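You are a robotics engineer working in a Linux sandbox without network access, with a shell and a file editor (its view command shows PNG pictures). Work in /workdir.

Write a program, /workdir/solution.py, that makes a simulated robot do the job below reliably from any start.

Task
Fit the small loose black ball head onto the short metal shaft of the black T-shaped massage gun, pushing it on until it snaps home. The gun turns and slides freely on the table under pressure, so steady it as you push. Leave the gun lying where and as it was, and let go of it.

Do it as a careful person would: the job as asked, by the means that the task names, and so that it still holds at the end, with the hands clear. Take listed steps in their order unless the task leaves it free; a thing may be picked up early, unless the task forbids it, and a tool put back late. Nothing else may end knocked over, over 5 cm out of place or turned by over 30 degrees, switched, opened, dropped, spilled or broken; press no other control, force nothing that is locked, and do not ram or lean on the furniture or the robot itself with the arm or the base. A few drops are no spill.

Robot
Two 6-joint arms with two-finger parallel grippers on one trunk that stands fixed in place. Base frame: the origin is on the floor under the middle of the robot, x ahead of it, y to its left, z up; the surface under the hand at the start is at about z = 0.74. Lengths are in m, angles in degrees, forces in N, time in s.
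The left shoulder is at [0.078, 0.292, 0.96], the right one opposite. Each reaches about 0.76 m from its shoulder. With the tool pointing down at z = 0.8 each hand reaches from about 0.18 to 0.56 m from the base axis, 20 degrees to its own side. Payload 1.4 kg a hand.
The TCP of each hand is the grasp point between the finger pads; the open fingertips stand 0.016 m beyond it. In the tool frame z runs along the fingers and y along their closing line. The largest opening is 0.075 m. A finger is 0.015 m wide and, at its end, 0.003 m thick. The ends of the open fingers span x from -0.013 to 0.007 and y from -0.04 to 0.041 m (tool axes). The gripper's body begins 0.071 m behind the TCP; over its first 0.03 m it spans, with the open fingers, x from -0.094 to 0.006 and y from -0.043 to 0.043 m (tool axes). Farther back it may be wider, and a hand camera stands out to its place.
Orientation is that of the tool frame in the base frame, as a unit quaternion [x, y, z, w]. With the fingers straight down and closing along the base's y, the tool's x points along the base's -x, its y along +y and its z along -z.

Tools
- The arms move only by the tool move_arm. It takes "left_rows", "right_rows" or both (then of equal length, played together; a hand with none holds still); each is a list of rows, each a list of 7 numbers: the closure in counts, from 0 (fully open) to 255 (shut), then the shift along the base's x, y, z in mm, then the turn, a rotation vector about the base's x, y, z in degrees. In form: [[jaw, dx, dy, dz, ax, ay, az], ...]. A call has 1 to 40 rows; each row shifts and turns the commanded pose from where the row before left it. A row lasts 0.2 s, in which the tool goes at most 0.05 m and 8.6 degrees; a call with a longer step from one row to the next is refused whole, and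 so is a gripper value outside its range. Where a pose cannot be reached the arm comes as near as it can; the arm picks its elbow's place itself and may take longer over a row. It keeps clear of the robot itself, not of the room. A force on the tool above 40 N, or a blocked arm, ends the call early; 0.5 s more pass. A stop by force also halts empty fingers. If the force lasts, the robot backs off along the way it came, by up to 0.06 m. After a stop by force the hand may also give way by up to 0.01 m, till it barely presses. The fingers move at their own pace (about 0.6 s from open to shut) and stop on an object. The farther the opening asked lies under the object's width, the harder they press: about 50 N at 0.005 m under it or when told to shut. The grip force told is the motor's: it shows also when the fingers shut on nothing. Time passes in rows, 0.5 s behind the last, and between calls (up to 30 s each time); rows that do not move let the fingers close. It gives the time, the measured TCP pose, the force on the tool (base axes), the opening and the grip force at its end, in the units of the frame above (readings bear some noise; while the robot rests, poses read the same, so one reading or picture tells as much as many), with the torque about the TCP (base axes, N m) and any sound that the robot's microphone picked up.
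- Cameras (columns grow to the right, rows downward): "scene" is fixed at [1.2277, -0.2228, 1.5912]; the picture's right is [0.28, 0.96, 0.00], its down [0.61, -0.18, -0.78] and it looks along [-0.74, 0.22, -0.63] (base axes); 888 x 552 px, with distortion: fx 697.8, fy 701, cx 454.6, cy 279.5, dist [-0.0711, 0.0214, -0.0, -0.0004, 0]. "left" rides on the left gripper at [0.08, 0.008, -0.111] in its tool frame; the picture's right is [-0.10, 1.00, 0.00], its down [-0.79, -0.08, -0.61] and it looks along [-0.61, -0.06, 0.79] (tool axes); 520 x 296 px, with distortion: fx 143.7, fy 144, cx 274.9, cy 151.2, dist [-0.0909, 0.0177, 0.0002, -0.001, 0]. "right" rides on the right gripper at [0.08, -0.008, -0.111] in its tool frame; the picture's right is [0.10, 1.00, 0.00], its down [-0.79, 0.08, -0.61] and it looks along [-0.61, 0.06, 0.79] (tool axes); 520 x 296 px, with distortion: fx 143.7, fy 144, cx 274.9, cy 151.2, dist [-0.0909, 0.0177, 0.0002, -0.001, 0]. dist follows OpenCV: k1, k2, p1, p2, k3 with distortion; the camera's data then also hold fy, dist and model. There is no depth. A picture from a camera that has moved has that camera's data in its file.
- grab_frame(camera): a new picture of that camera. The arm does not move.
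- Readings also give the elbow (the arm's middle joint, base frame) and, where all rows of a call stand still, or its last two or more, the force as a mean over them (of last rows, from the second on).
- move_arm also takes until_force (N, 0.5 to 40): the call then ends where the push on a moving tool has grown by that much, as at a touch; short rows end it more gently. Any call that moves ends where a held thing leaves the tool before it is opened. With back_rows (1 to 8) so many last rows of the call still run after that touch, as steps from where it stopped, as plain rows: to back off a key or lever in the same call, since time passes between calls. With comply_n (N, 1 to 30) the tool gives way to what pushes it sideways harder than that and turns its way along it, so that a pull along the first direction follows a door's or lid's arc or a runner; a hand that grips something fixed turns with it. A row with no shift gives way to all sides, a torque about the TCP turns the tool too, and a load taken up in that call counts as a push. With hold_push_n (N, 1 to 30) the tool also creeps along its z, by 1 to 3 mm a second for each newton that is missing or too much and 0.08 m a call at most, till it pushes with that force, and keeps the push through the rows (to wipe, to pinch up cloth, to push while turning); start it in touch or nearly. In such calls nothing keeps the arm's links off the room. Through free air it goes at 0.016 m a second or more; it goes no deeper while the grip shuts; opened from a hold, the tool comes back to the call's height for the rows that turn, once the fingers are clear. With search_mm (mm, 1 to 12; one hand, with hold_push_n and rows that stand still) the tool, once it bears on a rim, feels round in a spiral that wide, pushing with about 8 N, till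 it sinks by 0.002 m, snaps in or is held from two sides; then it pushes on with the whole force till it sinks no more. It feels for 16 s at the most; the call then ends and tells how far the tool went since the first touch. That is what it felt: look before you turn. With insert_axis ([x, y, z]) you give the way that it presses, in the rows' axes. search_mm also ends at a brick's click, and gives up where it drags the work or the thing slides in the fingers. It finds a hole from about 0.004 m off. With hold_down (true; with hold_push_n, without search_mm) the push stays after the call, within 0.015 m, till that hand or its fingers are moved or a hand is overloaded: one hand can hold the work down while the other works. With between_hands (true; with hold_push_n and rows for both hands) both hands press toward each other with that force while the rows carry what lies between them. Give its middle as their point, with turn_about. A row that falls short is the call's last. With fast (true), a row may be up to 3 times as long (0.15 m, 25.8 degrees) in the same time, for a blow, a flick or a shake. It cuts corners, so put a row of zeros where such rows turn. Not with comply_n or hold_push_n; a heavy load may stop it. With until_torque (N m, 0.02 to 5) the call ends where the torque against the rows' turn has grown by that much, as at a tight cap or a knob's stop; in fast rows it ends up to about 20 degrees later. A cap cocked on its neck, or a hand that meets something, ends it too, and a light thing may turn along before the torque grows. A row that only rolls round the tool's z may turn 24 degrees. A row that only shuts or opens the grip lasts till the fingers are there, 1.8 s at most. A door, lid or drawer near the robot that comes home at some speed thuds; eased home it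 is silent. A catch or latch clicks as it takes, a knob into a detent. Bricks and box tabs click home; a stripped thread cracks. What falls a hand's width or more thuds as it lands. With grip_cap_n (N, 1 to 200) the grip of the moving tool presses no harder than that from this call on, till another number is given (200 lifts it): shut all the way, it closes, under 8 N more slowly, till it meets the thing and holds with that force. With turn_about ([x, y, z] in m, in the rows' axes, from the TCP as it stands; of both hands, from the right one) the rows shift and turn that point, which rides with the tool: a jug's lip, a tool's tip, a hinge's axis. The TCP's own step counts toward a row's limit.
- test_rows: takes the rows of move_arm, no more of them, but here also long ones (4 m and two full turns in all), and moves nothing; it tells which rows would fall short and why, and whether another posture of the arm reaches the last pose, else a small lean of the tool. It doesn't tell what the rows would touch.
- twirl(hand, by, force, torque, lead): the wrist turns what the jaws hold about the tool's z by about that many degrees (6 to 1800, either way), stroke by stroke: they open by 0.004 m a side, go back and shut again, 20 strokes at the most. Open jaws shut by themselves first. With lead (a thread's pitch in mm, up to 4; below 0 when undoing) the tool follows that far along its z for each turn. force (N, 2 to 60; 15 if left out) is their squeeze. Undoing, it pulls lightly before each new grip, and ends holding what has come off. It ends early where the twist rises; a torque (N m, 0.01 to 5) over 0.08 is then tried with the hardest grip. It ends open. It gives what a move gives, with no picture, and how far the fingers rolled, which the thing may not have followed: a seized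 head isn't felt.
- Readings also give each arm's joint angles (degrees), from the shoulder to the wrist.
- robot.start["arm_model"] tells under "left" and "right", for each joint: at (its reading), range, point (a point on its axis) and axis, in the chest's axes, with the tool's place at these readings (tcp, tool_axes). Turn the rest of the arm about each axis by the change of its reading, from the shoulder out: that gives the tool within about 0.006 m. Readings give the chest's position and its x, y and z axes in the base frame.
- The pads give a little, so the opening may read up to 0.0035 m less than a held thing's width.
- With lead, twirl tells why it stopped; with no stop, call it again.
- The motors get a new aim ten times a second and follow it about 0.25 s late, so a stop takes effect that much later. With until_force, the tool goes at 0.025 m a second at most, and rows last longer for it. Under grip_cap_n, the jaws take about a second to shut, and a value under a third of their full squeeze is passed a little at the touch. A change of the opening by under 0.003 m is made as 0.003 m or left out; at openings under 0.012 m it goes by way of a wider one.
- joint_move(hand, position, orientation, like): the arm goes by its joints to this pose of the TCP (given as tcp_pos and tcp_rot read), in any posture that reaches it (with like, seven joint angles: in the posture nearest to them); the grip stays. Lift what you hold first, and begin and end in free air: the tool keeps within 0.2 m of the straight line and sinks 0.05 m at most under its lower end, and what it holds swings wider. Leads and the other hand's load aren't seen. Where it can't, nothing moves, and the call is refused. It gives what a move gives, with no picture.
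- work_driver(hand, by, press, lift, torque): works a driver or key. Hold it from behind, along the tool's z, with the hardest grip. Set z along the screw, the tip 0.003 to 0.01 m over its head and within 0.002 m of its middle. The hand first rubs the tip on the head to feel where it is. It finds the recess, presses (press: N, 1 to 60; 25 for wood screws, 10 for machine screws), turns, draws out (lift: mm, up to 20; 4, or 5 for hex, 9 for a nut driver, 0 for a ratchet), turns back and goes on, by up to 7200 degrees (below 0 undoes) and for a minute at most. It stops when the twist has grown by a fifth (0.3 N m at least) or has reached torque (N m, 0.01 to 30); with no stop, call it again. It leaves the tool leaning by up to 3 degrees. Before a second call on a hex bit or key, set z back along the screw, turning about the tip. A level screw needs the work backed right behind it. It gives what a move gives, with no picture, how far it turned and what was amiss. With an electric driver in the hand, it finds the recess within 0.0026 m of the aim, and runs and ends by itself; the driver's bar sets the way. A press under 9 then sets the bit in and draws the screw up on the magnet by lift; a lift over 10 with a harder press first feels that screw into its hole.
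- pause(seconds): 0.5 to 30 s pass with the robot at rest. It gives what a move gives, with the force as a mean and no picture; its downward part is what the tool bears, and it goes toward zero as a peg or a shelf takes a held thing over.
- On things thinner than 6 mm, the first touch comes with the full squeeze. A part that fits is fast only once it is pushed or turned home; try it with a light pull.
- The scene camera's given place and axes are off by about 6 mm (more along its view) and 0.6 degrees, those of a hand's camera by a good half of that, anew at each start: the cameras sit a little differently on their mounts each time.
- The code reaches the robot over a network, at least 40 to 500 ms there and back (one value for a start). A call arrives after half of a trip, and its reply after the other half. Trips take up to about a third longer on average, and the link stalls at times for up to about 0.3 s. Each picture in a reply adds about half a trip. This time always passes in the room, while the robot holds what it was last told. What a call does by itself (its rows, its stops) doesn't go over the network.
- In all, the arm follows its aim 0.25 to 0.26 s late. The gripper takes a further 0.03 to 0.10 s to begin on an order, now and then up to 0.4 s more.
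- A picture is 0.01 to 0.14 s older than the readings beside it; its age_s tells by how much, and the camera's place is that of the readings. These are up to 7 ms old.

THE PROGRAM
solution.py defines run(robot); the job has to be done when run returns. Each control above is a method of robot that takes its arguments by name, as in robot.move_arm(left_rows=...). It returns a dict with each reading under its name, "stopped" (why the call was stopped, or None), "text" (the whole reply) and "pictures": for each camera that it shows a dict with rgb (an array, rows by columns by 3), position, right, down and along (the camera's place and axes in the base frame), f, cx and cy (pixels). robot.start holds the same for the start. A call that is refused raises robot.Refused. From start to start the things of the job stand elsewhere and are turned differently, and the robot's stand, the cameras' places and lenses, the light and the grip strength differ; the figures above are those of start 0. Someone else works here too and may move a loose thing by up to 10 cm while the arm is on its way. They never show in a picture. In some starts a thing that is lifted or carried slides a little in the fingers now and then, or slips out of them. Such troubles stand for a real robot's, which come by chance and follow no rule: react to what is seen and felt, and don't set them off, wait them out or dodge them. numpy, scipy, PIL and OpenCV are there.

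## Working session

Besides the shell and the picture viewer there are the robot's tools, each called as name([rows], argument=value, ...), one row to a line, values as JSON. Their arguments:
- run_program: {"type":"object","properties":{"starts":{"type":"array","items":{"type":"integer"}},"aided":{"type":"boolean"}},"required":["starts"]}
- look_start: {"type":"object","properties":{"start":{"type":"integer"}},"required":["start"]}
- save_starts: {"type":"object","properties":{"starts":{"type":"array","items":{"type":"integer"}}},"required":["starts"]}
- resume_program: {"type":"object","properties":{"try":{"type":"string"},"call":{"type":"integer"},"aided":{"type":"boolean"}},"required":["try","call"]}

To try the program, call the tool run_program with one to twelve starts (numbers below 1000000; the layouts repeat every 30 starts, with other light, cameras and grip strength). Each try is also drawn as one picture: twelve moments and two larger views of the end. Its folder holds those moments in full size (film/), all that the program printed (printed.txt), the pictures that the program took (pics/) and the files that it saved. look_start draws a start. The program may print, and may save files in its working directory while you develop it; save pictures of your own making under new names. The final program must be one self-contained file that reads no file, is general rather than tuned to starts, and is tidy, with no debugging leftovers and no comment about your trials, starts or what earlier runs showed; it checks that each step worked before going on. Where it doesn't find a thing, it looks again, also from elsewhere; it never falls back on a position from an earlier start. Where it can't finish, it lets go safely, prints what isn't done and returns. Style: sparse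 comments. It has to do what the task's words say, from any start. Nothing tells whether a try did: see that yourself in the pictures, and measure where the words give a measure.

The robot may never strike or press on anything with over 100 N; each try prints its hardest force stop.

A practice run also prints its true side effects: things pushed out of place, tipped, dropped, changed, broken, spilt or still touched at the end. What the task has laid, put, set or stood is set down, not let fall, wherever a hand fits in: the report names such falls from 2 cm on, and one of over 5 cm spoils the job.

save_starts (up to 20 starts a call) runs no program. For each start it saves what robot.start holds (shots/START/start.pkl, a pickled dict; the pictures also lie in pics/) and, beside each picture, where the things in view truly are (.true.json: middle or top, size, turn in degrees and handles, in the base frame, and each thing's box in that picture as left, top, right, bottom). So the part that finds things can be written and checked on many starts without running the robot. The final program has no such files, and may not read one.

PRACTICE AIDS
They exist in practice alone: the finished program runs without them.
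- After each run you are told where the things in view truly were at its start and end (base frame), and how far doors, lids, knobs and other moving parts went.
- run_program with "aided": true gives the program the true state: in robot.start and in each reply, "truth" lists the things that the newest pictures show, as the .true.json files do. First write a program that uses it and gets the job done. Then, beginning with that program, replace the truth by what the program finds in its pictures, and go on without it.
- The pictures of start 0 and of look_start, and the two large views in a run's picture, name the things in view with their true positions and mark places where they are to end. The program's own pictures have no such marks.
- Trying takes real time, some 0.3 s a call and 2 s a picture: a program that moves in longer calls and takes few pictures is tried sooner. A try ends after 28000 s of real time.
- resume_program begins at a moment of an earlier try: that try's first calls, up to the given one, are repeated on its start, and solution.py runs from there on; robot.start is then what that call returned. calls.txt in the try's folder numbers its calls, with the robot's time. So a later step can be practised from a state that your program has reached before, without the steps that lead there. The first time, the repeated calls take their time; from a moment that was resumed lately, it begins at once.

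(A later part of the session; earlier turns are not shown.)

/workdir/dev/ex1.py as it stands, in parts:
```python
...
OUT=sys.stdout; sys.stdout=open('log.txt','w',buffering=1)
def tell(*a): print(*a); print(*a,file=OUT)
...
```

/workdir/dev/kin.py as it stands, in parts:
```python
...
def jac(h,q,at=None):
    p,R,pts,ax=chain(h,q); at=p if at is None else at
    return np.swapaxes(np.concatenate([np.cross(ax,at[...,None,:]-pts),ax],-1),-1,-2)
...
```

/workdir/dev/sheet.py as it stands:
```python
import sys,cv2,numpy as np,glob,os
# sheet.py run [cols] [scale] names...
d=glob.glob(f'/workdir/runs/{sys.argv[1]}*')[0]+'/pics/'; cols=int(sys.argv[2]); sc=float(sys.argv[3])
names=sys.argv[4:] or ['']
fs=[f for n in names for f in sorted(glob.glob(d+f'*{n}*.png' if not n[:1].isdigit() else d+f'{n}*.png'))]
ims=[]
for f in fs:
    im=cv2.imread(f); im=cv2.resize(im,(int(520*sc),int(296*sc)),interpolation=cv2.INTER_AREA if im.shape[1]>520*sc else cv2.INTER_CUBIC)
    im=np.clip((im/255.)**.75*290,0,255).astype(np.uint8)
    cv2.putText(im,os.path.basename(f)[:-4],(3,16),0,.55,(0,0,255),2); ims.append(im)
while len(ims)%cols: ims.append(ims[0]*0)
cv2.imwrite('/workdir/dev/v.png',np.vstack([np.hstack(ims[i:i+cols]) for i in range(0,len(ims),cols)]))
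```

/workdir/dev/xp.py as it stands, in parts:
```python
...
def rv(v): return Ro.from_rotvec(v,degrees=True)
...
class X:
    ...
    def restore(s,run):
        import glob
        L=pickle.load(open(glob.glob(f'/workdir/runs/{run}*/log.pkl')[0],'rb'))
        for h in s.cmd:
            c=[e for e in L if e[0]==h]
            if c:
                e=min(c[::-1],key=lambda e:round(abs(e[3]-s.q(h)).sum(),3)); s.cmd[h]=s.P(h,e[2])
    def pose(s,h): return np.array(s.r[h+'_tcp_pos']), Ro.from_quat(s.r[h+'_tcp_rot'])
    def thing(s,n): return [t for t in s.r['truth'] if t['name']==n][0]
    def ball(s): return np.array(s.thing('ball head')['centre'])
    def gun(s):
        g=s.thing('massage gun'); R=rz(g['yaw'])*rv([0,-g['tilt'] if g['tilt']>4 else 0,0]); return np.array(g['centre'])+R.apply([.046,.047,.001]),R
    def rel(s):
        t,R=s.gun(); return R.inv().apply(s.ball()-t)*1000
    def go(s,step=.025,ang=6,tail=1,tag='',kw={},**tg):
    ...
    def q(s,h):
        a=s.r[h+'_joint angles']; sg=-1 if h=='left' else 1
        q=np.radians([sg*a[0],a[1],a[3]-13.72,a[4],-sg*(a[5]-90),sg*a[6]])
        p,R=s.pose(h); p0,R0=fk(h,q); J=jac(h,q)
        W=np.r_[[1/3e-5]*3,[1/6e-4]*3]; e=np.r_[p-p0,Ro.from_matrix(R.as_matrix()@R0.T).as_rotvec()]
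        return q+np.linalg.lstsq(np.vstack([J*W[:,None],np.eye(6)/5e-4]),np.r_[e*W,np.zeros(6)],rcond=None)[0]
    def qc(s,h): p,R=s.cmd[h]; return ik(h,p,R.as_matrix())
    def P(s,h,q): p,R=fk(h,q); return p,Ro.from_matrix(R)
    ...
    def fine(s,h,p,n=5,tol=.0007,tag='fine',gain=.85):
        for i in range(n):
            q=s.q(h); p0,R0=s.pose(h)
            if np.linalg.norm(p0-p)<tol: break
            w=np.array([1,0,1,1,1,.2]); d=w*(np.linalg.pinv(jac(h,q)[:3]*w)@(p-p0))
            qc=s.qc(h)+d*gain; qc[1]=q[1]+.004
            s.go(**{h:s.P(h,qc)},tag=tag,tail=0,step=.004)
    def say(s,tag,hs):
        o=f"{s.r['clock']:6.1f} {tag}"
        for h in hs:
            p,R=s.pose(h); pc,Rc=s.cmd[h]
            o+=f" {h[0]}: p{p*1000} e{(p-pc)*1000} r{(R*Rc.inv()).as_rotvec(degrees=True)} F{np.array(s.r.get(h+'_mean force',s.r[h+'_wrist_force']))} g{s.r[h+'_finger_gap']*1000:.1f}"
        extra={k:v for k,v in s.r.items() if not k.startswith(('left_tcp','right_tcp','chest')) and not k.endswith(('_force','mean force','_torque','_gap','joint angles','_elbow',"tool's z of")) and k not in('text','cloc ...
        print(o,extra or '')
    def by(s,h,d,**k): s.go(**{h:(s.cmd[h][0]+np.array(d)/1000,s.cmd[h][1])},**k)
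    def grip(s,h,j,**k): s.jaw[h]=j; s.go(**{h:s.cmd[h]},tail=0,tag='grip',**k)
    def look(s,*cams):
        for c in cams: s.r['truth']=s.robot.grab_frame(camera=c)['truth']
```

run_program(starts=[31,61,91], aided=true)

```text
start 31: the program ran to its end; ended at 81 s after 66 calls; force stops 1, the hardest at 40 N; side effects: massage gun is still touched; picture: runs/025_start31/film.png
truly, at the start (base frame, m): massage gun middle [0.363, 0.012, 0.76], turned -71.0 degrees; ball head middle [0.37, -0.11, 0.755], turned -90.0 degrees; mate cup middle [0.558, -0.267, 0.788], turned -90.0 degrees; flask cup middle [0.558, -0.365, 0.972], turned -70.0 degrees; vacuum flask middle [0.558, -0.365, 0.857], turned -70.0 degrees; phone middle [0.647, -0.12, 0.79], turned -130.0 degrees; flat side panel middle [0.615, 0.219, 0.74], its own corners [[0.509, 0.277, 0.74], [0.507, 0.165, 0.74], [0.722, 0.161, 0.74], [0.724, 0.273, 0.74]], 100% lying open; pen middle [0.55, -0.46, 0.745], turned -30.0 degrees; carton lid middle [0.733, -0.188, 0.795], turned to -0.0 degrees (shut 0.0, open 170.0); flat side panel middle [0.676, 0.211, 0.741], its own corners [[0.572, 0.273, 0.741], [0.565, 0.162, 0.741], [0.78, 0.148, 0.74], [0.787, 0.26, 0.74]], 100% lying open; black case middle [0.695, -0.366, 0.767], turned -130.0 degrees; green carton middle [0.733, -0.188, 0.767], turned -130.0 degrees
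truly, at the end (base frame, m): massage gun middle [0.386, 0.017, 0.76], turned -69.0 degrees; ball head middle [0.458, -0.039, 0.754], turned -152.0 degrees; phone middle [0.647, -0.12, 0.79], turned -130.0 degrees; mate cup middle [0.558, -0.267, 0.788], turned -90.0 degrees; loose steel tube middle [0.729, 0.003, 0.745], turned -90.0 degrees; loose steel tube middle [0.741, -0.022, 0.745], turned -92.0 degrees; flat side panel middle [0.615, 0.219, 0.74], its own corners [[0.509, 0.277, 0.74], [0.507, 0.165, 0.74], [0.722, 0.161, 0.74], [0.724, 0.273, 0.74]], 100% lying open; loose steel tube middle [0.77, -0.01, 0.745], turned -92.0 degrees; green carton middle [0.733, -0.188, 0.767], turned -130.0 degrees; carton lid middle [0.733, -0.188, 0.795], turned to -0.0 degrees (shut 0.0, open 170.0); loose steel tube middle [0.775, -0.042, 0.745], turned -92.0 degrees; flat side panel middle [0.676, 0.211, 0.741], its own corners [[0.572, 0.273, 0.741], [0.565, 0.162, 0.741], [0.78, 0.148, 0.74], [0.787, 0.26, 0.74]], 100% lying open; vacuum flask middle [0.558, -0.365, 0.857], turned -70.0 degrees; black case middle [0.695, -0.366, 0.767], turned -130.0 degrees; instruction leaflet middle [0.796, -0.286, 0.794], its own corners [[0.831, -0.159, 0.804], [0.678, -0.344, 0.806], [0.763, -0.413, 0.8], [0.913, -0.228, 0.779]], 100% lying open
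truly, parts that move: carton lid turns from 0 (shut) to 170 (open) degrees: -0 at the start, -0 to -0 on the way, -0 at the end
ball in tool [-4.2  0.9  4.9] -89.0 2
put {'name': 'ball head', 'centre': [0.393, -0.138, 0.754], 'size': [0.03, 0.03, 0.03], 'yaw': -87.0, 'tilt': 68, 'foot_top_z': [0.734, 0.774]}
ball in tool [-2.5  1.   5.6] -85.0 69
aligned [27.4 -0.3  0. ] -152.0 87 -70.0 1
 3:[27.4 -0.3  1. ] 7:[27.4 -0.3  1. ] 12:[27.4 -0.3  1. ] 17:[27.4 -0.3  1. ] 22:[26.5  0.1  1. ] 26:[27.3 -1.2  1. ]
let go [32.1  0.1 -7. ]

start 61: the program ran to its end; ended at 69 s after 62 calls; force stops 0; side effects: massage gun is still touched; picture: runs/025_start61/film.png
truly, at the start (base frame, m): massage gun middle [0.363, 0.012, 0.76], turned -71.0 degrees; ball head middle [0.37, -0.11, 0.755], turned -90.0 degrees; mate cup middle [0.558, -0.267, 0.788], turned -90.0 degrees; flask cup middle [0.558, -0.365, 0.972], turned -70.0 degrees; vacuum flask middle [0.558, -0.365, 0.857], turned -70.0 degrees; phone middle [0.647, -0.12, 0.79], turned -130.0 degrees; flat side panel middle [0.615, 0.219, 0.74], its own corners [[0.509, 0.277, 0.74], [0.507, 0.165, 0.74], [0.722, 0.161, 0.74], [0.724, 0.273, 0.74]], 100% lying open; flat side panel middle [0.676, 0.211, 0.741], its own corners [[0.572, 0.273, 0.741], [0.565, 0.162, 0.741], [0.78, 0.148, 0.74], [0.787, 0.26, 0.74]], 100% lying open
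truly, at the end (base frame, m): massage gun middle [0.366, 0.009, 0.76], turned -71.0 degrees; ball head middle [0.434, -0.045, 0.762], turned -66.0 degrees; phone middle [0.647, -0.12, 0.79], turned -130.0 degrees; mate cup middle [0.558, -0.267, 0.788], turned -90.0 degrees; loose steel tube middle [0.729, 0.003, 0.745], turned -90.0 degrees; loose steel tube middle [0.741, -0.022, 0.745], turned -92.0 degrees; flat side panel middle [0.615, 0.219, 0.74], its own corners [[0.509, 0.277, 0.74], [0.507, 0.165, 0.74], [0.722, 0.161, 0.74], [0.724, 0.273, 0.74]], 100% lying open; green carton middle [0.733, -0.188, 0.767], turned -130.0 degrees; carton lid middle [0.733, -0.188, 0.795], turned to -0.0 degrees (shut 0.0, open 170.0); loose steel tube middle [0.77, -0.01, 0.745], turned -92.0 degrees; loose steel tube middle [0.775, -0.042, 0.745], turned -92.0 degrees; flat side panel middle [0.676, 0.211, 0.741], its own corners [[0.572, 0.273, 0.741], [0.565, 0.162, 0.741], [0.78, 0.148, 0.74], [0.787, 0.26, 0.74]], 100% lying open; flask cup middle [0.558, -0.365, 0.972], turned -70.0 degrees; black case middle [0.695, -0.366, 0.767], turned -130.0 degrees; instruction leaflet middle [0.796, -0.286, 0.794], its own corners [[0.831, -0.159, 0.804], [0.678, -0.344, 0.806], [0.763, -0.413, 0.8], [0.913, -0.228, 0.779]], 100% lying open
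truly, parts that move: carton lid turns from 0 (shut) to 170 (open) degrees: -0 at the start, -0 to -0 on the way, -0 at the end
put {'name': 'ball head', 'centre': [0.37, -0.11, 0.755], 'size': [0.03, 0.03, 0.03], 'yaw': -90.0, 'tilt': 0, 'foot_top_z': [0.74, 0.77]}
ball in tool [-1.4  1.   1.1] -90.0 5
aligned [29.4  0.   1. ] -69.0 2 -71.0 1
 3:[28.5  0.3  2. ] 7:[28.5  0.3  2. ] 12:[28.5  0.3  2. ] 17:[27.5  0.7  1. ] 22:[27.5  0.7  2. ] 26:[26.6  1.   2. ]
let go [27.2 -0.3  1. ]

start 91: the program ran to its end; ended at 89 s after 60 calls; force stops 0; side effects: massage gun is still touched; picture: runs/025_start91/film.png
truly, at the start (base frame, m): massage gun middle [0.363, 0.012, 0.76], turned -71.0 degrees; ball head middle [0.37, -0.11, 0.755], turned -90.0 degrees; flask cup middle [0.558, -0.365, 0.972], turned -70.0 degrees; mate cup middle [0.558, -0.267, 0.788], turned -90.0 degrees; vacuum flask middle [0.558, -0.365, 0.857], turned -70.0 degrees; phone middle [0.647, -0.12, 0.79], turned -130.0 degrees; pen middle [0.55, -0.46, 0.745], turned -30.0 degrees; carton lid middle [0.733, -0.188, 0.795], turned to -0.0 degrees (shut 0.0, open 170.0); green carton middle [0.733, -0.188, 0.767], turned -130.0 degrees; black case middle [0.695, -0.366, 0.767], turned -130.0 degrees
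truly, at the end (base frame, m): massage gun middle [0.363, 0.012, 0.76], turned -70.0 degrees; ball head middle [0.424, -0.045, 0.754], turned 18.0 degrees; phone middle [0.647, -0.12, 0.79], turned -130.0 degrees; mate cup middle [0.558, -0.267, 0.788], turned -90.0 degrees; loose steel tube middle [0.729, 0.003, 0.745], turned -90.0 degrees; loose steel tube middle [0.741, -0.022, 0.745], turned -92.0 degrees; flat side panel middle [0.615, 0.219, 0.74], its own corners [[0.509, 0.277, 0.74], [0.507, 0.165, 0.74], [0.722, 0.161, 0.74], [0.724, 0.273, 0.74]], 100% lying open; green carton middle [0.733, -0.188, 0.767], turned -130.0 degrees; carton lid middle [0.733, -0.188, 0.795], turned to -0.0 degrees (shut 0.0, open 170.0); loose steel tube middle [0.77, -0.01, 0.745], turned -92.0 degrees; loose steel tube middle [0.775, -0.042, 0.745], turned -92.0 degrees; flat side panel middle [0.676, 0.211, 0.741], its own corners [[0.572, 0.273, 0.741], [0.565, 0.162, 0.741], [0.78, 0.148, 0.74], [0.787, 0.26, 0.74]], 100% lying open; flask cup middle [0.558, -0.365, 0.972], turned -70.0 degrees; black case middle [0.695, -0.366, 0.767], turned -130.0 degrees
truly, parts that move: carton lid turns from 0 (shut) to 170 (open) degrees: -0 at the start, -0 to -0 on the way, -0 at the end
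ball in tool [-2.1  1.6  2.2] -90.0 6
put {'name': 'ball head', 'centre': [0.388, -0.139, 0.755], 'size': [0.03, 0.03, 0.03], 'yaw': 92.0, 'tilt': 22, 'foot_top_z': [0.733, 0.776]}
ball in tool [-3.3  1.   4.1] 92.0 26
aligned [28.1 -0.6  0. ] 21.0 25 -71.0 1
 3:[27.8 -1.6  1. ] 7:[26.9 -1.2  1. ] 12:[27.2 -0.3  0. ] 17:[27.1 -1.2  0. ] 22:[27.1 -1.2  1. ] 26:[26.1 -0.9  0. ]
let go [28.4 -9.2 -7. ]
```

```bash
cd /workdir; grep -n -i -E "click|sound|snap" runs/0*/log.txt runs/0*/printed.txt | cut -c1-400; tail -32 runs/025_start61/log.txt | cut -c1-250
```

```text
runs/022_start61/printed.txt:12:    tell(f,x.rel(),x.r['right_mean force'],x.r['left_mean force'],x.r['stopped'],[v for k,v in x.r.items() if 'reach' in k or 'sound' in k])
rel [29.4  0.   1. ]
  44.1 fine r: p[435.4 -49.5 763.9] e[-10.4  12.    9.9] r[3.7 2.3 1.1] F[0.8 1.5 2.4] g28.0 
rel [29.4  0.   1. ]
  44.9 fine r: p[435.4 -49.5 763.8] e[-11.   12.4   9.7] r[3.8 2.6 1.1] F[-0.6  1.8  1.8] g28.0 
rel [29.4  0.   1. ]
  45.9 fine r: p[435.5 -49.5 764. ] e[-11.   12.9  10.8] r[3.9 2.4 1.2] F[4.8 2.6 0.1] g28.0 
rel [29.4  0.   1. ]
  46.6 fine r: p[435.5 -49.5 763.8] e[-12.2  13.    9.1] r[4.1 2.3 1.3] F[2.  2.9 1.4] g28.0 
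rel [29.4  0.   1. ]
  47.4 fine r: p[435.6 -49.6 763.8] e[-13.1  13.2   8.1] r[3.9 2.7 1.3] F[-0.4  1.8  1.7] g28.0 
rel [29.4  0.   1. ]
  48.2 fine r: p[435.9 -49.5 764. ] e[-13.2  13.7   8.6] r[4.1 2.7 1.4] F[ 3.7  3.4 -1.7] g28.0 
rel [29.4  0.   1. ]
  48.9 fine r: p[435.8 -49.6 763.9] e[-13.6  14.1   9.1] r[3.8 2.6 1.4] F[2.2 3.  1.5] g28.0 
rel [29.4  0.   1. ]
  49.7 fine r: p[435.8 -49.6 763.8] e[-14.5  14.3   8.2] r[3.9 3.  1.5] F[-1.2  1.8  2.7] g28.0 
rel [29.4  0.   1. ]
  50.4 fine r: p[435.9 -49.7 763.9] e[-14.5  14.7   9.3] r[4.1 2.9 1.6] F[3.8 3.3 1.1] g28.0 
rel [29.4  0.   1. ]
aligned [29.4  0.   1. ] -69.0 2 -71.0 1
  52.2 F3 l: p[366.8  23.9 768.9] e[-4.1  8.4 -3.8] r[2.  0.8 1.1] F[-1.1  1.8  0.3] g36.5 r: p[435.  -48.4 763.9] e[-9.5  4.   5.2] r[1.9 2.2 0.6] F[2.  0.6 1.2] g28.0 
  54.2 F7 l: p[366.2  23.1 768.4] e[-2.1 16.9 -1.5] r[3.5 0.3 2.4] F[-1.9  2.8  2.5] g36.5 r: p[433.1 -45.4 764.7] e[-3.1 -8.6  0.1] r[-0.8  1.3 -0.6] F[ 0.9 -2.8  1.6] g28.0 
  56.3 F12 l: p[365.9  22.6 768.1] e[ 1.2 28.1  1.4] r[ 5.5 -0.5  4.4] F[-3.2  4.9  5.7] g36.5 r: p[432.4 -43.8 765. ] e[  7.2 -25.6  -7.6] r[-4.4 -0.1 -2.2] F[ 4.2 -6.2  0.7] g27.9 
  58.5 F17 l: p[365.8  22.  767.8] e[ 4.9 39.1  3.8] r[ 7.6 -1.1  6.5] F[-4.7  7.3  8.6] g36.5 r: p[431.7 -42.6 765.3] e[ 18.1 -42.1 -15.9] r[-7.9 -1.5 -4.1] F[  4.3 -10.3   0.7] g27.9 
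  60.6 F22 l: p[365.5  21.7 767.6] e[ 8.8 50.3  5.9] r[ 9.6 -1.8  8.6] F[-5.1 10.5 12.8] g36.5 r: p[431.  -40.7 765.7] e[ 29.5 -56.8 -24.7] r[-11.3  -3.   -5.9] F[ -0.2 -16.    1.2] g27.9 
  62.6 F26 l: p[365.2  21.6 767.7] e[12.  59.3  7.5] r[11.2 -2.2 10.2] F[-5.7 12.2 15.9] g36.5 r: p[430.3 -39.4 765.9] e[ 38.8 -68.  -32.2] r[-14.1  -4.3  -7.3] F[  6.8 -18.2   0.5] g27.9 
 3:[28.5  0.3  2. ] 7:[28.5  0.3  2. ] 12:[28.5  0.3  2. ] 17:[27.5  0.7  1. ] 22:[27.5  0.7  2. ] 26:[26.6  1.   2. ]
  65.7 unload l: p[366.6  23.4 768.1] e[-1.  19.6 -1.1] r[3.9 0.2 2.9] F[-1.1  3.9  2.8] g36.5 r: p[435.8 -47.9 764. ] e[-8.7  4.5  5.3] r[1.9 1.7 0.6] F[-2.2 -0.3  2.3] g27.9 
  67.1 unload l: p[368.  26. 769.] e[-4.8  3.4 -5.9] r[0.8 1.3 0.2] F[ 1.  -1.1  0.3] g36.5 r: p[436.4 -48.6 763.7] e[-12.   11.8   7.7] r[3.2 2.1 1.4] F[-2.3  1.2  2.1] g27.9 
  68.1 grip r: p[444.4 -59.5 758.5] e[-4.   0.9  2.5] r[0.4 0.5 0.4] F[-0.9  0.5  0.8] g46.1 
  69.4  r: p[444.4 -59.5 758.4] e[-4.   0.9  2.4] r[0.4 0.5 0.4] F[-0.8 -0.2  1. ] g46.1 
let go [27.2 -0.3  1. ]
```

```bash
cd /workdir; grep -n "" runs/025_start61/log.txt | sed -n 16,62p | cut -c1-150 | paste - - | cut -c1-170; python3 dev/sheet.py 025_start61 2 1.5 $(ls runs/025_start61/pics | grep png | tail -2 | cut -c1-3)
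```

```text
16:rel [38.6  2.1  0. ]	17:  28.8 fine r: p[436.5 -52.9 763.7] e[-0.4 -3.2 -1.9] r[-0.6 -0.  -0.4] F[ 1.4 -0.3 -1.3] g28.0 
18:rel [35.1  1.2  0. ]	19:  29.6 fine r: p[434.4 -51.  764. ] e[-0.5 -3.3 -1.4] r[-0.5 -0.  -0.2] F[-1.3 -0.1  0.6] g28.0 
20:rel [32.6 -0.   0. ]	21:  30.3 fine r: p[433.4 -49.5 764.3] e[-1.  -3.4 -1.2] r[-0.6  0.2 -0.4] F[-0.9 -0.5  0.6] g28.0 
22:rel [31.3 -0.6  0. ]	23:  31.2 fine r: p[433.1 -46.5 767.2] e[-1.4 -2.3  1.4] r[-0.2  0.5 -0.1] F[ 4.4  0.9 -1.5] g28.0 
24:rel [27.2 -0.3  3. ]	25:  31.9 fine r: p[433.4 -47.2 766. ] e[-2.2 -0.8  2.5] r[ 0.1  0.9 -0.1] F[-1.3 -0.1  2.6] g28.0 
26:rel [28.5  0.3  2. ]	27:  32.7 fine r: p[433.5 -46.8 766.1] e[-2.1  1.   4.6] r[0.6 0.9 0.1] F[2.7 0.6 1.6] g28.0 
28:rel [28.5  0.3  2. ]	29:  33.5 fine r: p[433.6 -46.7 765.9] e[-2.3  2.4  6. ] r[1.1 1.  0.2] F[3.2 0.2 0.4] g28.0 
30:rel [28.1 -0.6  2. ]	31:  34.2 fine r: p[433.8 -47.1 765. ] e[-3.3  3.3  6.3] r[1.3 1.3 0.3] F[2.6 0.4 1.3] g28.0 
32:rel [28.5  0.3  2. ]	33:  35.0 fine r: p[434.2 -47.6 764.8] e[-2.9  4.2  8.1] r[1.9 1.  0.1] F[2.8 0.5 1.7] g28.0 
34:rel [28.5  0.3  2. ]	35:  35.8 fine r: p[434.3 -48.1 765.1] e[-4.   4.7  7.8] r[2.1 1.2 0.3] F[2.3 1.1 1.6] g28.0 
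36:rel [28.5  0.3  2. ]	37:  36.5 fine r: p[434.5 -48.5 765. ] e[-4.9  5.3  7.3] r[2.5 1.4 0.3] F[1.6 0.7 1.7] g28.0 
38:rel [28.5  0.3  2. ]	39:  37.3 fine r: p[434.7 -48.8 764.6] e[-5.1  6.3  8. ] r[2.4 1.5 0.4] F[4.  0.8 2.6] g28.0 
40:rel [28.5  0.3  2. ]	41:  38.0 fine r: p[434.8 -48.9 764.5] e[-5.5  7.4  8.8] r[2.8 1.7 0.5] F[2.1 0.7 2.6] g28.0 
42:rel [28.5  0.3  2. ]	43:  38.8 fine r: p[434.9 -49.1 764.4] e[-5.6  8.6 10.3] r[3.2 1.5 0.7] F[2.7 1.8 2. ] g28.0 
44:rel [28.5  0.3  2. ]	45:  39.6 fine r: p[435.2 -49.3 764.5] e[-6.4  9.4  9.9] r[3.4 1.4 0.7] F[0.6 1.2 0.1] g28.0 
46:rel [28.5  0.3  2. ]	47:  40.3 fine r: p[435.2 -49.4 764.1] e[-7.7 10.3  8.8] r[3.7 1.7 0.8] F[-0.6  2.4  2.1] g28.0 
48:rel [29.4  0.   2. ]	49:  41.1 fine r: p[435.2 -49.4 764.1] e[-8.2 10.7  9.7] r[3.5 1.8 0.9] F[2.4 0.9 1.5] g28.0 
50:rel [29.4  0.   2. ]	51:  41.9 fine r: p[435.2 -49.5 763.9] e[-9.3 10.8  9.3] r[3.7 1.9 0.9] F[0.7 2.3 2.7] g28.0 
52:rel [29.4  0.   1. ]	53:  42.6 fine r: p[435.3 -49.4 764. ] e[-10.1  11.1   8.4] r[3.7 2.3 1. ] F[0.9 2.3 1. ] g28.0 
54:rel [29.4  0.   1. ]	55:  43.4 fine r: p[435.3 -49.6 763.8] e[-10.4  11.4   8.9] r[3.9 2.4 1. ] F[-2.1  0.2  1. ] g28.0 
56:rel [29.4  0.   1. ]	57:  44.1 fine r: p[435.4 -49.5 763.9] e[-10.4  12.    9.9] r[3.7 2.3 1.1] F[0.8 1.5 2.4] g28.0 
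58:rel [29.4  0.   1. ]	59:  44.9 fine r: p[435.4 -49.5 763.8] e[-11.   12.4   9.7] r[3.8 2.6 1.1] F[-0.6  1.8  1.8] g28.0 
60:rel [29.4  0.   1. ]	61:  45.9 fine r: p[435.5 -49.5 764. ] e[-11.   12.9  10.8] r[3.9 2.4 1.2] F[4.8 2.6 0.1] g28.0 
62:rel [29.4  0.   1. ]	
```

View /workdir/runs/025_start61/film.png

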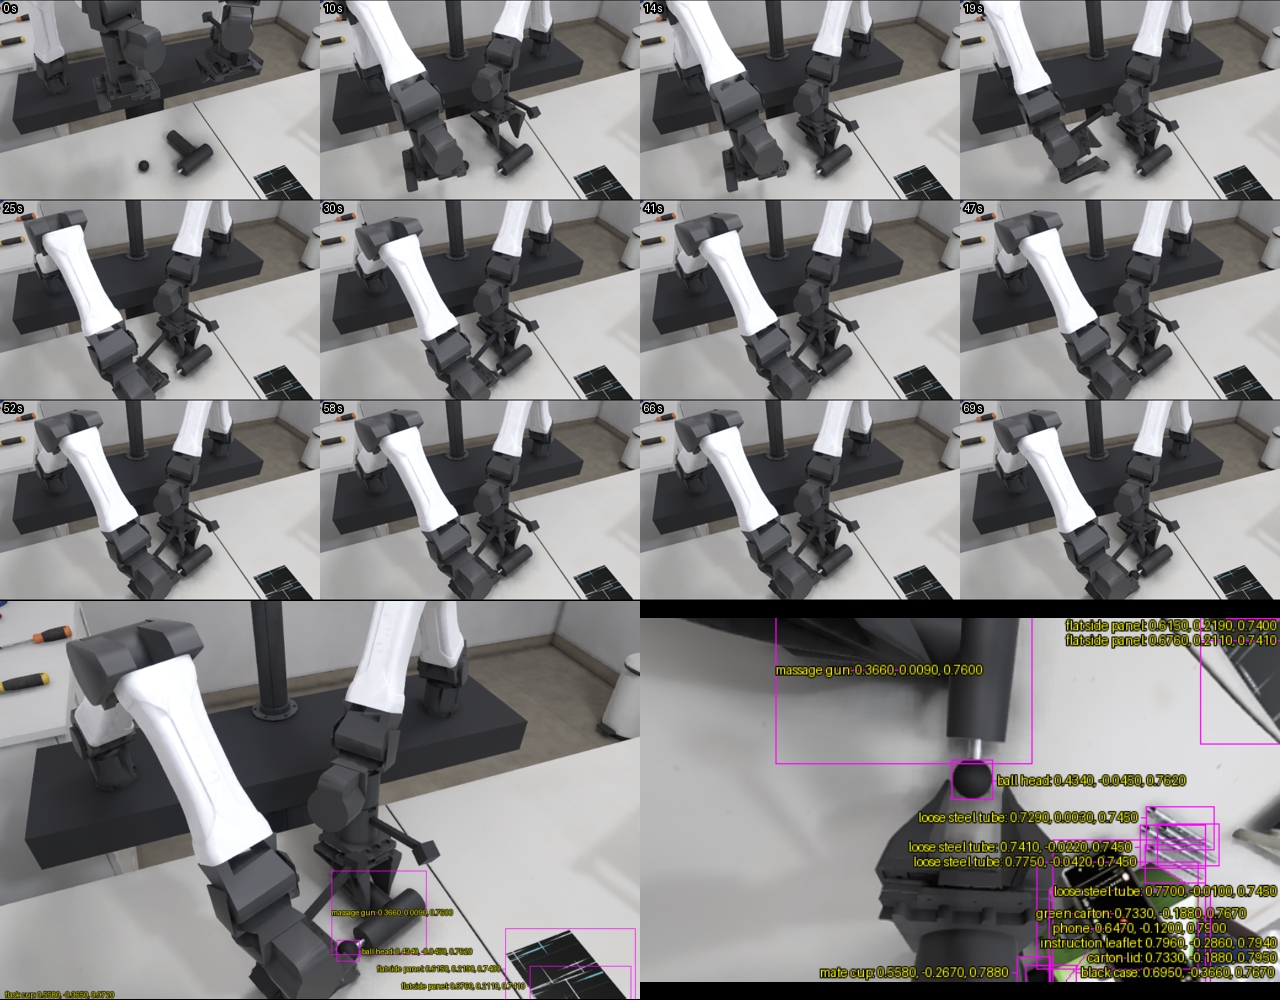

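```bash
cd /workdir; for r in 018_start31 019_start1 020_start1; do tail -4 runs/$r/calls.txt | tr '\n' ';'; echo; done; cat > solution.py <<'EOF'
import sys,os; sys.path.insert(0,'/workdir/dev')
from ex1 import *
def run(robot):
    x=X(robot); x.look('scene','right'); tell(x.rel())
    x.grip('right',100); x.by('right',[0,0,0],tail=3); tell('let go',x.rel(),x.thing('ball head'))
EOF
```

```text
40 49.7 s move_arm;41 49.8 s grab_frame;42 49.9 s grab_frame;43 53.1 s move_arm;
32 49.1 s grab_frame;33 49.2 s grab_frame;34 51.8 s move_arm;35 70.0 s move_arm;
50 59.7 s grab_frame;51 59.8 s grab_frame;52 62.4 s move_arm;53 73.3 s move_arm;
```

resume_program(try="018_start31", call=43, aided=true)

```text
start 31: the program ran to its end; ended at 56 s after 4 calls; force stops 0; side effects: massage gun is still touched; picture: runs/026_start31/film.png
truly, at the start (base frame, m): massage gun middle [0.363, 0.012, 0.76], turned -71.0 degrees; ball head middle [0.37, -0.11, 0.755], turned -90.0 degrees; mate cup middle [0.558, -0.267, 0.788], turned -90.0 degrees; flask cup middle [0.558, -0.365, 0.972], turned -70.0 degrees; vacuum flask middle [0.558, -0.365, 0.857], turned -70.0 degrees; phone middle [0.647, -0.12, 0.79], turned -130.0 degrees; flat side panel middle [0.615, 0.219, 0.74], its own corners [[0.509, 0.277, 0.74], [0.507, 0.165, 0.74], [0.722, 0.161, 0.74], [0.724, 0.273, 0.74]], 100% lying open; pen middle [0.55, -0.46, 0.745], turned -30.0 degrees; carton lid middle [0.733, -0.188, 0.795], turned to -0.0 degrees (shut 0.0, open 170.0); flat side panel middle [0.676, 0.211, 0.741], its own corners [[0.572, 0.273, 0.741], [0.565, 0.162, 0.741], [0.78, 0.148, 0.74], [0.787, 0.26, 0.74]], 100% lying open; black case middle [0.695, -0.366, 0.767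], turned -130.0 degrees; green carton middle [0.733, -0.188, 0.767], turned -130.0 degrees
truly, at the end (base frame, m): massage gun middle [0.364, 0.013, 0.76], turned -70.0 degrees; ball head middle [0.434, -0.04, 0.762], turned -160.0 degrees; phone middle [0.647, -0.12, 0.79], turned -130.0 degrees; mate cup middle [0.558, -0.267, 0.788], turned -90.0 degrees; loose steel tube middle [0.729, 0.003, 0.745], turned -90.0 degrees; loose steel tube middle [0.741, -0.022, 0.745], turned -92.0 degrees; flat side panel middle [0.615, 0.219, 0.74], its own corners [[0.509, 0.277, 0.74], [0.507, 0.165, 0.74], [0.722, 0.161, 0.74], [0.724, 0.273, 0.74]], 100% lying open; green carton middle [0.733, -0.188, 0.767], turned -130.0 degrees; carton lid middle [0.733, -0.188, 0.795], turned to -0.0 degrees (shut 0.0, open 170.0); loose steel tube middle [0.77, -0.01, 0.745], turned -92.0 degrees; loose steel tube middle [0.775, -0.042, 0.745], turned -92.0 degrees; flat side panel middle [0.676, 0.211, 0.741], its own corners [[0.572, 0.273, 0.741], [0.565, 0.162, 0.741], [0.78, 0.148, 0.74], [0.787, 0.26, 0.74]], 100% lying open; vacuum flask middle [0.558, -0.365, 0.857], turned -70.0 degrees; flask cup middle [0.558, -0.365, 0.972], turned -70.0 degrees; black case middle [0.695, -0.366, 0.767], turned -130.0 degrees; pen middle [0.55, -0.46, 0.745], turned -30.0 degrees
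truly, parts that move: carton lid turns from 0 (shut) to 170 (open) degrees: -0 at the start, -0 to -0 on the way, -0 at the end
[28.7  0.3  2. ]
let go [27.7  0.7  1. ] {'name': 'ball head', 'centre': [0.434, -0.04, 0.762], 'size': [0.03, 0.03, 0.03], 'yaw': -160.0, 'tilt': 1, 'foot_top_z': [0.747, 0.777]}
```

```bash
cd /workdir; grep -n -E "^(2[5-9]|3[0-2]|5[5-9]|6[0-2]) " runs/025_start61/calls.txt | cut -d: -f2 | tr '\n' ';'; python3 - <<'EOF'
s=open('dev/xp.py').read()
s=s.replace("""        print(o,extra or '')""","""        print(o,extra or '',[l for l in s.r['text'].split('\\n') if l.split(':')[0] not in s.r] or '')""")
open('dev/xp.py','w').write(s)
s=open('dev/ex1.py').read()
s+='''
def pull(x,fs):
    t,G=x.gun(); ax=G.apply([1,0,0]); at=t+ax*.028
    x.go(tag='relax',right=x.pose('right'),left=x.pose('left'),step=.01)
    q0={h:x.qc(h) for h in x.cmd}
    d={h:sg*jac(h,x.q(h),at)[:3].T@ax/K for h,sg in(('left',-1),('right',1))}
    dn=jac('left',x.q('left'))[:3].T@[0,0,-1]/K
    o='pull'
    for f in fs:
        x.go(tag=f'P{f}',tail=2,step=.004,left=x.P('left',q0['left']+d['left']*f*.5+dn*f*.7),right=x.P('right',q0['right']+d['right']*f)); o+=f" {f}:{x.rel()}{np.array(x.r.get('right_mean force',x.r['right_wrist_force']))@ax:.1f}"
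        if x.rel()[0]>34: break
    tell(o)
'''
open('dev/ex1.py','w').write(s)
EOF
cat > solution.py <<'EOF'
import sys,os; sys.path.insert(0,'/workdir/dev')
from ex1 import *
def run(robot):
    x=X(robot); x.restore('025_start61'); x.look('scene','right')
    for i in range(5):
        x.fine('right',x.pose('right')[0]+x.gun()[1].apply(np.array([27,0,1])-x.rel())/1000,n=1,tol=0); tell(x.rel())
        if x.rel()[0]<28.6: break
    pull(x,(2,4,6,8,10,12,15,18,22,26))
EOF
```

```text
25 31.2 s move_arm;26 31.9 s move_arm;27 32.7 s move_arm;28 33.5 s move_arm;29 34.2 s move_arm;30 35.0 s move_arm;31 35.8 s move_arm;32 36.5 s move_arm;55 60.6 s move_arm;56 62.6 s move_arm;57 62.7 s grab_frame;58 62.7 s grab_frame;59 65.7 s move_arm;60 67.1 s move_arm;61 68.1 s move_arm;62 69.4 s move_arm;
```

```bash
cd /workdir; cat > solution.py <<'EOF'
import sys,os; sys.path.insert(0,'/workdir/dev')
from ex1 import *
def run(robot):
    x=X(robot); x.restore('025_start61'); x.look('scene','right')
    pull(x,(2,4,6,8,10,12,15,18,22,26))
    print(open('log.txt').read().count("['"),file=OUT)
EOF
```

```text
(no output)
```

resume_program(try="025_start61", call=25, aided=true)

```text
start 61: the program crashed; ended at 54 s after 12 calls; force stops 0; side effects: gun head is still touched; massage gun is still touched; picture: runs/027_start61/film.png
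truly, at the start (base frame, m): massage gun middle [0.363, 0.012, 0.76], turned -71.0 degrees; ball head middle [0.37, -0.11, 0.755], turned -90.0 degrees; mate cup middle [0.558, -0.267, 0.788], turned -90.0 degrees; flask cup middle [0.558, -0.365, 0.972], turned -70.0 degrees; vacuum flask middle [0.558, -0.365, 0.857], turned -70.0 degrees; phone middle [0.647, -0.12, 0.79], turned -130.0 degrees; flat side panel middle [0.615, 0.219, 0.74], its own corners [[0.509, 0.277, 0.74], [0.507, 0.165, 0.74], [0.722, 0.161, 0.74], [0.724, 0.273, 0.74]], 100% lying open; flat side panel middle [0.676, 0.211, 0.741], its own corners [[0.572, 0.273, 0.741], [0.565, 0.162, 0.741], [0.78, 0.148, 0.74], [0.787, 0.26, 0.74]], 100% lying open
truly, at the end (base frame, m): massage gun middle [0.366, 0.005, 0.76], turned -72.0 degrees; ball head middle [0.436, -0.056, 0.764], turned -70.0 degrees; phone middle [0.647, -0.12, 0.79], turned -130.0 degrees; mate cup middle [0.558, -0.267, 0.788], turned -90.0 degrees; loose steel tube middle [0.729, 0.003, 0.745], turned -90.0 degrees; loose steel tube middle [0.741, -0.022, 0.745], turned -92.0 degrees; flat side panel middle [0.615, 0.219, 0.74], its own corners [[0.509, 0.277, 0.74], [0.507, 0.165, 0.74], [0.722, 0.161, 0.74], [0.724, 0.273, 0.74]], 100% lying open; green carton middle [0.733, -0.188, 0.767], turned -130.0 degrees; carton lid middle [0.733, -0.188, 0.795], turned to -0.0 degrees (shut 0.0, open 170.0); loose steel tube middle [0.77, -0.01, 0.745], turned -92.0 degrees; loose steel tube middle [0.775, -0.042, 0.745], turned -92.0 degrees; vacuum flask middle [0.558, -0.365, 0.857], turned -70.0 degrees; flat side panel middle [0.676, 0.211, 0.741], its own corners [[0.572, 0.273, 0.741], [0.565, 0.162, 0.741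], [0.78, 0.148, 0.74], [0.787, 0.26, 0.74]], 100% lying open; flask cup middle [0.558, -0.365, 0.972], turned -70.0 degrees; black case middle [0.695, -0.366, 0.767], turned -130.0 degrees; pen middle [0.55, -0.46, 0.745], turned -30.0 degrees
truly, parts that move: carton lid turns from 0 (shut) to 170 (open) degrees: -0 at the start, -0 to -0 on the way, -0 at the end
Traceback (most recent call last):
  File "solution.py", line 5, in run
    pull(x,(2,4,6,8,10,12,15,18,22,26))
    ~~~~^^^^^^^^^^^^^^^^^^^^^^^^^^^^^^^
  File "/workdir/dev/ex1.py", line 61, in pull
    x.go(tag=f'P{f}',tail=2,step=.004,left=x.P('left',q0['left']+d['left']*f*.5+dn*f*.7),right=x.P('right',q0['right']+d['right']*f)); o+=f" {f}:{x.rel()}{np.array(x.r.get('right_mean force',x.r['right_wrist_force']))@ax:.1f}"
    ~~~~^^^^^^^^^^^^^^^^^^^^^^^^^^^^^^^^^^^^^^^^^^^^^^^^^^^^^^^^^^^^^^^^^^^^^^^^^^^^^^^^^^^^^^^^^^^^^^^^^^^^^^^^^^^^^^^^^^^^^^^^^^^^^
  File "/workdir/dev/xp.py", line 37, in go
    s.r=s.robot.move_arm(**a,**kw); s.say(tag,tg)
        ~~~~~~~~~~~~~~~~^^^^^^^^^^
Refused: the rows must be a list of 1 to 40 entries
```

resume_program(try="025_start61", call=60, aided=true)

```text
start 61: the program crashed; ended at 90 s after 12 calls; force stops 0; side effects: gun head is still touched; massage gun is still touched; picture: runs/028_start61/film.png
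truly, at the start (base frame, m): massage gun middle [0.363, 0.012, 0.76], turned -71.0 degrees; ball head middle [0.37, -0.11, 0.755], turned -90.0 degrees; mate cup middle [0.558, -0.267, 0.788], turned -90.0 degrees; flask cup middle [0.558, -0.365, 0.972], turned -70.0 degrees; vacuum flask middle [0.558, -0.365, 0.857], turned -70.0 degrees; phone middle [0.647, -0.12, 0.79], turned -130.0 degrees; flat side panel middle [0.615, 0.219, 0.74], its own corners [[0.509, 0.277, 0.74], [0.507, 0.165, 0.74], [0.722, 0.161, 0.74], [0.724, 0.273, 0.74]], 100% lying open; flat side panel middle [0.676, 0.211, 0.741], its own corners [[0.572, 0.273, 0.741], [0.565, 0.162, 0.741], [0.78, 0.148, 0.74], [0.787, 0.26, 0.74]], 100% lying open
truly, at the end (base frame, m): massage gun middle [0.366, 0.005, 0.76], turned -72.0 degrees; ball head middle [0.436, -0.056, 0.763], turned -70.0 degrees; phone middle [0.647, -0.12, 0.79], turned -130.0 degrees; mate cup middle [0.558, -0.267, 0.788], turned -90.0 degrees; loose steel tube middle [0.729, 0.003, 0.745], turned -90.0 degrees; loose steel tube middle [0.741, -0.022, 0.745], turned -92.0 degrees; flat side panel middle [0.615, 0.219, 0.74], its own corners [[0.509, 0.277, 0.74], [0.507, 0.165, 0.74], [0.722, 0.161, 0.74], [0.724, 0.273, 0.74]], 100% lying open; green carton middle [0.733, -0.188, 0.767], turned -130.0 degrees; carton lid middle [0.733, -0.188, 0.795], turned to -0.0 degrees (shut 0.0, open 170.0); loose steel tube middle [0.77, -0.01, 0.745], turned -92.0 degrees; loose steel tube middle [0.775, -0.042, 0.745], turned -92.0 degrees; flat side panel middle [0.676, 0.211, 0.741], its own corners [[0.572, 0.273, 0.741], [0.565, 0.162, 0.741], [0.78, 0.148, 0.74], [0.787, 0.26, 0.74]], 100% lying open; flask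 cup middle [0.558, -0.365, 0.972], turned -70.0 degrees; black case middle [0.695, -0.366, 0.767], turned -130.0 degrees; instruction leaflet middle [0.796, -0.286, 0.794], its own corners [[0.831, -0.159, 0.804], [0.678, -0.344, 0.806], [0.763, -0.413, 0.8], [0.913, -0.228, 0.779]], 100% lying open
truly, parts that move: carton lid turns from 0 (shut) to 170 (open) degrees: -0 at the start, -0 to -0 on the way, -0 at the end
Traceback (most recent call last):
  File "solution.py", line 5, in run
    pull(x,(2,4,6,8,10,12,15,18,22,26))
    ~~~~^^^^^^^^^^^^^^^^^^^^^^^^^^^^^^^
  File "/workdir/dev/ex1.py", line 61, in pull
    x.go(tag=f'P{f}',tail=2,step=.004,left=x.P('left',q0['left']+d['left']*f*.5+dn*f*.7),right=x.P('right',q0['right']+d['right']*f)); o+=f" {f}:{x.rel()}{np.array(x.r.get('right_mean force',x.r['right_wrist_force']))@ax:.1f}"
    ~~~~^^^^^^^^^^^^^^^^^^^^^^^^^^^^^^^^^^^^^^^^^^^^^^^^^^^^^^^^^^^^^^^^^^^^^^^^^^^^^^^^^^^^^^^^^^^^^^^^^^^^^^^^^^^^^^^^^^^^^^^^^^^^^
  File "/workdir/dev/xp.py", line 37, in go
    s.r=s.robot.move_arm(**a,**kw); s.say(tag,tg)
        ~~~~~~~~~~~~~~~~^^^^^^^^^^
Refused: the rows must be a list of 1 to 40 entries
```

```bash
cd /workdir; cut -c1-330 runs/027_start61/log.txt; echo; cut -c1-330 runs/028_start61/log.txt | cut -c1-12,100-330
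```

```text
  32.6 relax r: p[432.9 -46.8 765.9] e[-0.5 -0.4 -1.2] r[-0.1 -0.1 -0. ] F[-1.5  0.9 -0.2] g28.0 l: p[367.6  26.2 769. ] e[-0.1  0.9 -0.1] r[0.3 0.1 0.1] F[-0.1  0.4 -0.3] g36.5  
  34.4 P2 l: p[367.2  26.7 768.7] e[ 7.  -9.6  7.3] r[-1.7 -1.7 -0.4] F[ 1.2 -1.7  0. ] g36.5 r: p[434.1 -48.4 765.9] e[-3.1  5.5  1.8] r[1.3 0.4 0.3] F[-0.   1.4  0. ] g28.0  
  36.1 P4 l: p[366.3  28.  768.2] e[ 13.7 -19.3  13.8] r[-3.6 -3.1 -1. ] F[-0.1 -1.9  0.2] g36.5 r: p[434.6 -49.3 765.3] e[-6.2 12.1  4.2] r[2.5 0.7 0.7] F[ 1.4  3.7 -0.6] g28.0  
  37.9 P6 l: p[365.8  28.2 767.6] e[ 21.1 -30.3  19.6] r[-5.5 -5.1 -1.7] F[ 0.9 -2.9  1.7] g36.5 r: p[435.1 -50.1 765. ] e[-9.3 19.1  6.7] r[3.9 1.  1.4] F[-0.1  5.1 -0.1] g28.0  
  39.6 P8 l: p[365.6  28.4 767.3] e[ 28.9 -41.3  25. ] r[-7.6 -6.9 -2.4] F[ 2.3 -5.5  2.2] g36.5 r: p[435.6 -51.3 764.9] e[-12.2  25.7   9.4] r[5.1 1.6 2. ] F[-5.7  5.9  0.5] g28.0  
  41.4 P10 l: p[365.7  28.5 766.8] e[ 37.1 -52.5  29.5] r[-9.6 -8.6 -3.1] F[ 0.6 -4.4  5.1] g36.5 r: p[435.7 -52.  764.7] e[-15.5  32.9  11.8] r[6.5 1.7 2.7] F[-4.2  7.7  0.4] g28.0  
  43.2 P12 l: p[365.6  28.8 766.4] e[ 45.3 -63.4  33.5] r[-11.6 -10.5  -3.9] F[ 1.  -6.4  5.9] g36.5 r: p[436.3 -52.8 764.6] e[-18.1  40.2  14.3] r[7.8 2.  3.3] F[ 1.7 10.9 -0.7] g28.0  
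  45.9 P15 l: p[369.6  22.8 768.7] e[ 61.9 -86.3  41.2] r[-16.  -14.   -5.2] F[ 2.  -8.1  6.9] g36.5 r: p[436.1 -51.5 767.6] e[-22.9  53.8  20.9] r[11.5  3.1  3.9] F[-5.3 10.9  0.5] g28.0 {'stopped': 'stopped in row 8 (left hand): the arm was blocked; the commanded pose is now the measured one', 'stops so far': 1, 'stopped in ro
  54.1 P18 l: p[368.6  21.9 768.4] e[  73.7 -104.    44.7] r[-19.  -16.5  -7.4] F[ 4.4 -8.6 12.3] g36.5 r: p[436.4 -57.2 767.3] e[-27.   60.6  24. ] r[12.9  3.8  4.6] F[-3.5 13.7  0.8] g28.0 {'stopped': 'stopped in row 36 (left hand): the arm was blocked; the commanded pose is now the measured one', 'stops so far': 2, 'stopped i

  68.4 relax367.9  26.  768.7] e[-0.3  0.  -0.2] r[-0.1  0.1 -0. ] F[-1.2  1.7 -0.1] g36.5  
  70.2 P2 l: p[435.5 -48.5 764.1] e[-4.9  8.   3.4] r[2.  0.6 0.8] F[0.9 2.8 0.4] g27.9  
  72.0 P4 l: p[436.3 -49.6 763.7] e[-7.9 14.9  5.8] r[3.3 0.9 1.4] F[-1.2  3.8  0.5] g27.9  
  73.7 P6 l: p[436.6 -50.3 763.5] e[-11.3  22.3   8.3] r[4.8 1.3 2.1] F[-1.1  5.  -0.1] g27.9  
  75.5 P8 l: p[437.3 -51.2 763.4] e[-14.2  29.6  10.8] r[6.3 1.7 2.8] F[-1.5  7.5  0.8] g27.9  
  77.2 P10 l: p[437.1 -52.2 763.3] e[-17.8  36.9  13.2] r[7.5 2.1 3.4] F[-4.   8.1  1.1] g27.9  
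  79.0 P12 l5 r: p[437.6 -53.6 763.1] e[-20.6  44.   15.4] r[9.  2.5 4.1] F[-5.  10.   1.4] g27.9  
  81.7 P15 l5 r: p[436.2 -52.  766.3] e[-26.7  58.4  22. ] r[12.9  3.6  5.1] F[-7.2 12.1  1.8] g27.9 {'stopped': 'stopped in row 8 (left hand): the arm was blocked; the commanded pose is now the measured one', 'stops so far': 1, 'stopped in ro
  89.9 P18 l36.5 r: p[436.4 -57.3 766.1] e[-30.9  66.2  24.9] r[13.7  4.8  5.7] F[-6.2 12.7  2.1] g27.9 {'stopped': 'stopped in row 36 (left hand): the arm was blocked; the commanded pose is now the measured one', 'stops so far': 2, 'stopped i
```

```bash
cd /workdir; cat > solution.py <<'EOF'
import sys,os; sys.path.insert(0,'/workdir/dev')
from ex1 import *
def run(robot):
    x=X(robot); x.restore('025_start61'); x.look('scene','right'); R0=x.pose('right')[1]; t,G=x.gun(); ax=G.apply([1,0,0])
    for a in(22,19,16,13,10):
        p,R=x.pose('right'); b=x.ball(); Rn=rv(G.apply([-a*.8,-a*.6,0]))*R0; x.go(right=(t+G.apply([.034,0,.001])+Rn.apply(R.inv().apply(p-b)),Rn))
        for i in range(24):
            t,G=x.gun(); r=x.rel()-[0,0,.5]; off=np.hypot(*r[1:])
            if off<1.3 and r[0]<28.7: break
            gx=min(max(r[0]-3,31),35) if off>1.3 else max(r[0]-2,27.5)
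            x.fine('right',x.pose('right')[0]+G.apply(np.array([gx,0,0])-r)/1000,n=1,tol=0); print('rel',x.rel())
        q0=x.qc('right'); d=jac('right',x.q('right'),t+ax*.028)[:3].T@ax/K; o=f"{a} {i}"
        for f in(-3,-7,0,3):
            x.go(tag=f'F{f}',right=x.P('right',q0+d*f),step=.006); o+=f" {x.rel()}{x.thing('ball head')['tilt']}"
        tell(o)
        if x.rel()[0]<31.5: break
EOF
```

```text
(no output)
```

resume_program(try="025_start61", call=22, aided=true)

```text
start 61: the program ran to its end; ended at 124 s after 100 calls; force stops 0; side effects: gun head is still touched; massage gun is still touched; picture: runs/029_start61/film.png
truly, at the start (base frame, m): massage gun middle [0.363, 0.012, 0.76], turned -71.0 degrees; ball head middle [0.37, -0.11, 0.755], turned -90.0 degrees; mate cup middle [0.558, -0.267, 0.788], turned -90.0 degrees; flask cup middle [0.558, -0.365, 0.972], turned -70.0 degrees; vacuum flask middle [0.558, -0.365, 0.857], turned -70.0 degrees; phone middle [0.647, -0.12, 0.79], turned -130.0 degrees; flat side panel middle [0.615, 0.219, 0.74], its own corners [[0.509, 0.277, 0.74], [0.507, 0.165, 0.74], [0.722, 0.161, 0.74], [0.724, 0.273, 0.74]], 100% lying open; flat side panel middle [0.676, 0.211, 0.741], its own corners [[0.572, 0.273, 0.741], [0.565, 0.162, 0.741], [0.78, 0.148, 0.74], [0.787, 0.26, 0.74]], 100% lying open
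truly, at the end (base frame, m): massage gun middle [0.367, 0.015, 0.76], turned -70.0 degrees; ball head middle [0.436, -0.039, 0.764], turned -69.0 degrees; phone middle [0.647, -0.12, 0.79], turned -130.0 degrees; mate cup middle [0.558, -0.267, 0.788], turned -90.0 degrees; loose steel tube middle [0.729, 0.003, 0.745], turned -90.0 degrees; loose steel tube middle [0.741, -0.022, 0.745], turned -92.0 degrees; flat side panel middle [0.615, 0.219, 0.74], its own corners [[0.509, 0.277, 0.74], [0.507, 0.165, 0.74], [0.722, 0.161, 0.74], [0.724, 0.273, 0.74]], 100% lying open; green carton middle [0.733, -0.188, 0.767], turned -130.0 degrees; carton lid middle [0.733, -0.188, 0.795], turned to -0.0 degrees (shut 0.0, open 170.0); loose steel tube middle [0.77, -0.01, 0.745], turned -92.0 degrees; loose steel tube middle [0.775, -0.042, 0.745], turned -92.0 degrees; flat side panel middle [0.676, 0.211, 0.741], its own corners [[0.572, 0.273, 0.741], [0.565, 0.162, 0.741], [0.78, 0.148, 0.74], [0.787, 0.26, 0.74]], 100% lying open; vacuum flask middle [0.558, -0.365, 0.857], turned -70.0 degrees; flask cup middle [0.558, -0.365, 0.972], turned -70.0 degrees; black case middle [0.695, -0.366, 0.767], turned -130.0 degrees; pen middle [0.55, -0.46, 0.745], turned -30.0 degrees
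truly, parts that move: carton lid turns from 0 (shut) to 170 (open) degrees: -0 at the start, -0 to -0 on the way, -0 at the end
22 5 [26.9  1.9  1. ]24 [27.7  0.7  1. ]24 [28.9 -1.9  1. ]24 [44.1 -1.1 -3. ]26
19 8 [27.4 -0.3  0. ]21 [28.6 -0.6  0. ]20 [27.4 -0.3  1. ]20 [38.1 -3.1 -4. ]22
16 12 [28.3 -0.6  1. ]18 [28.2 -1.6  1. ]18 [27.8 -2.5  1. ]18 [37.5 -1.8 -2. ]20
13 23 [31.2  1.5 -1. ]14 [28.6 -0.6  3. ]13 [29.9 -0.1  3. ]14 [53.   1.7 -4. ]17
10 23 [28.3 -0.6  3. ]12 [28.2 -1.6  2. ]11 [29.5 -1.   2. ]11 [28.3 -0.6  3. ]12
```

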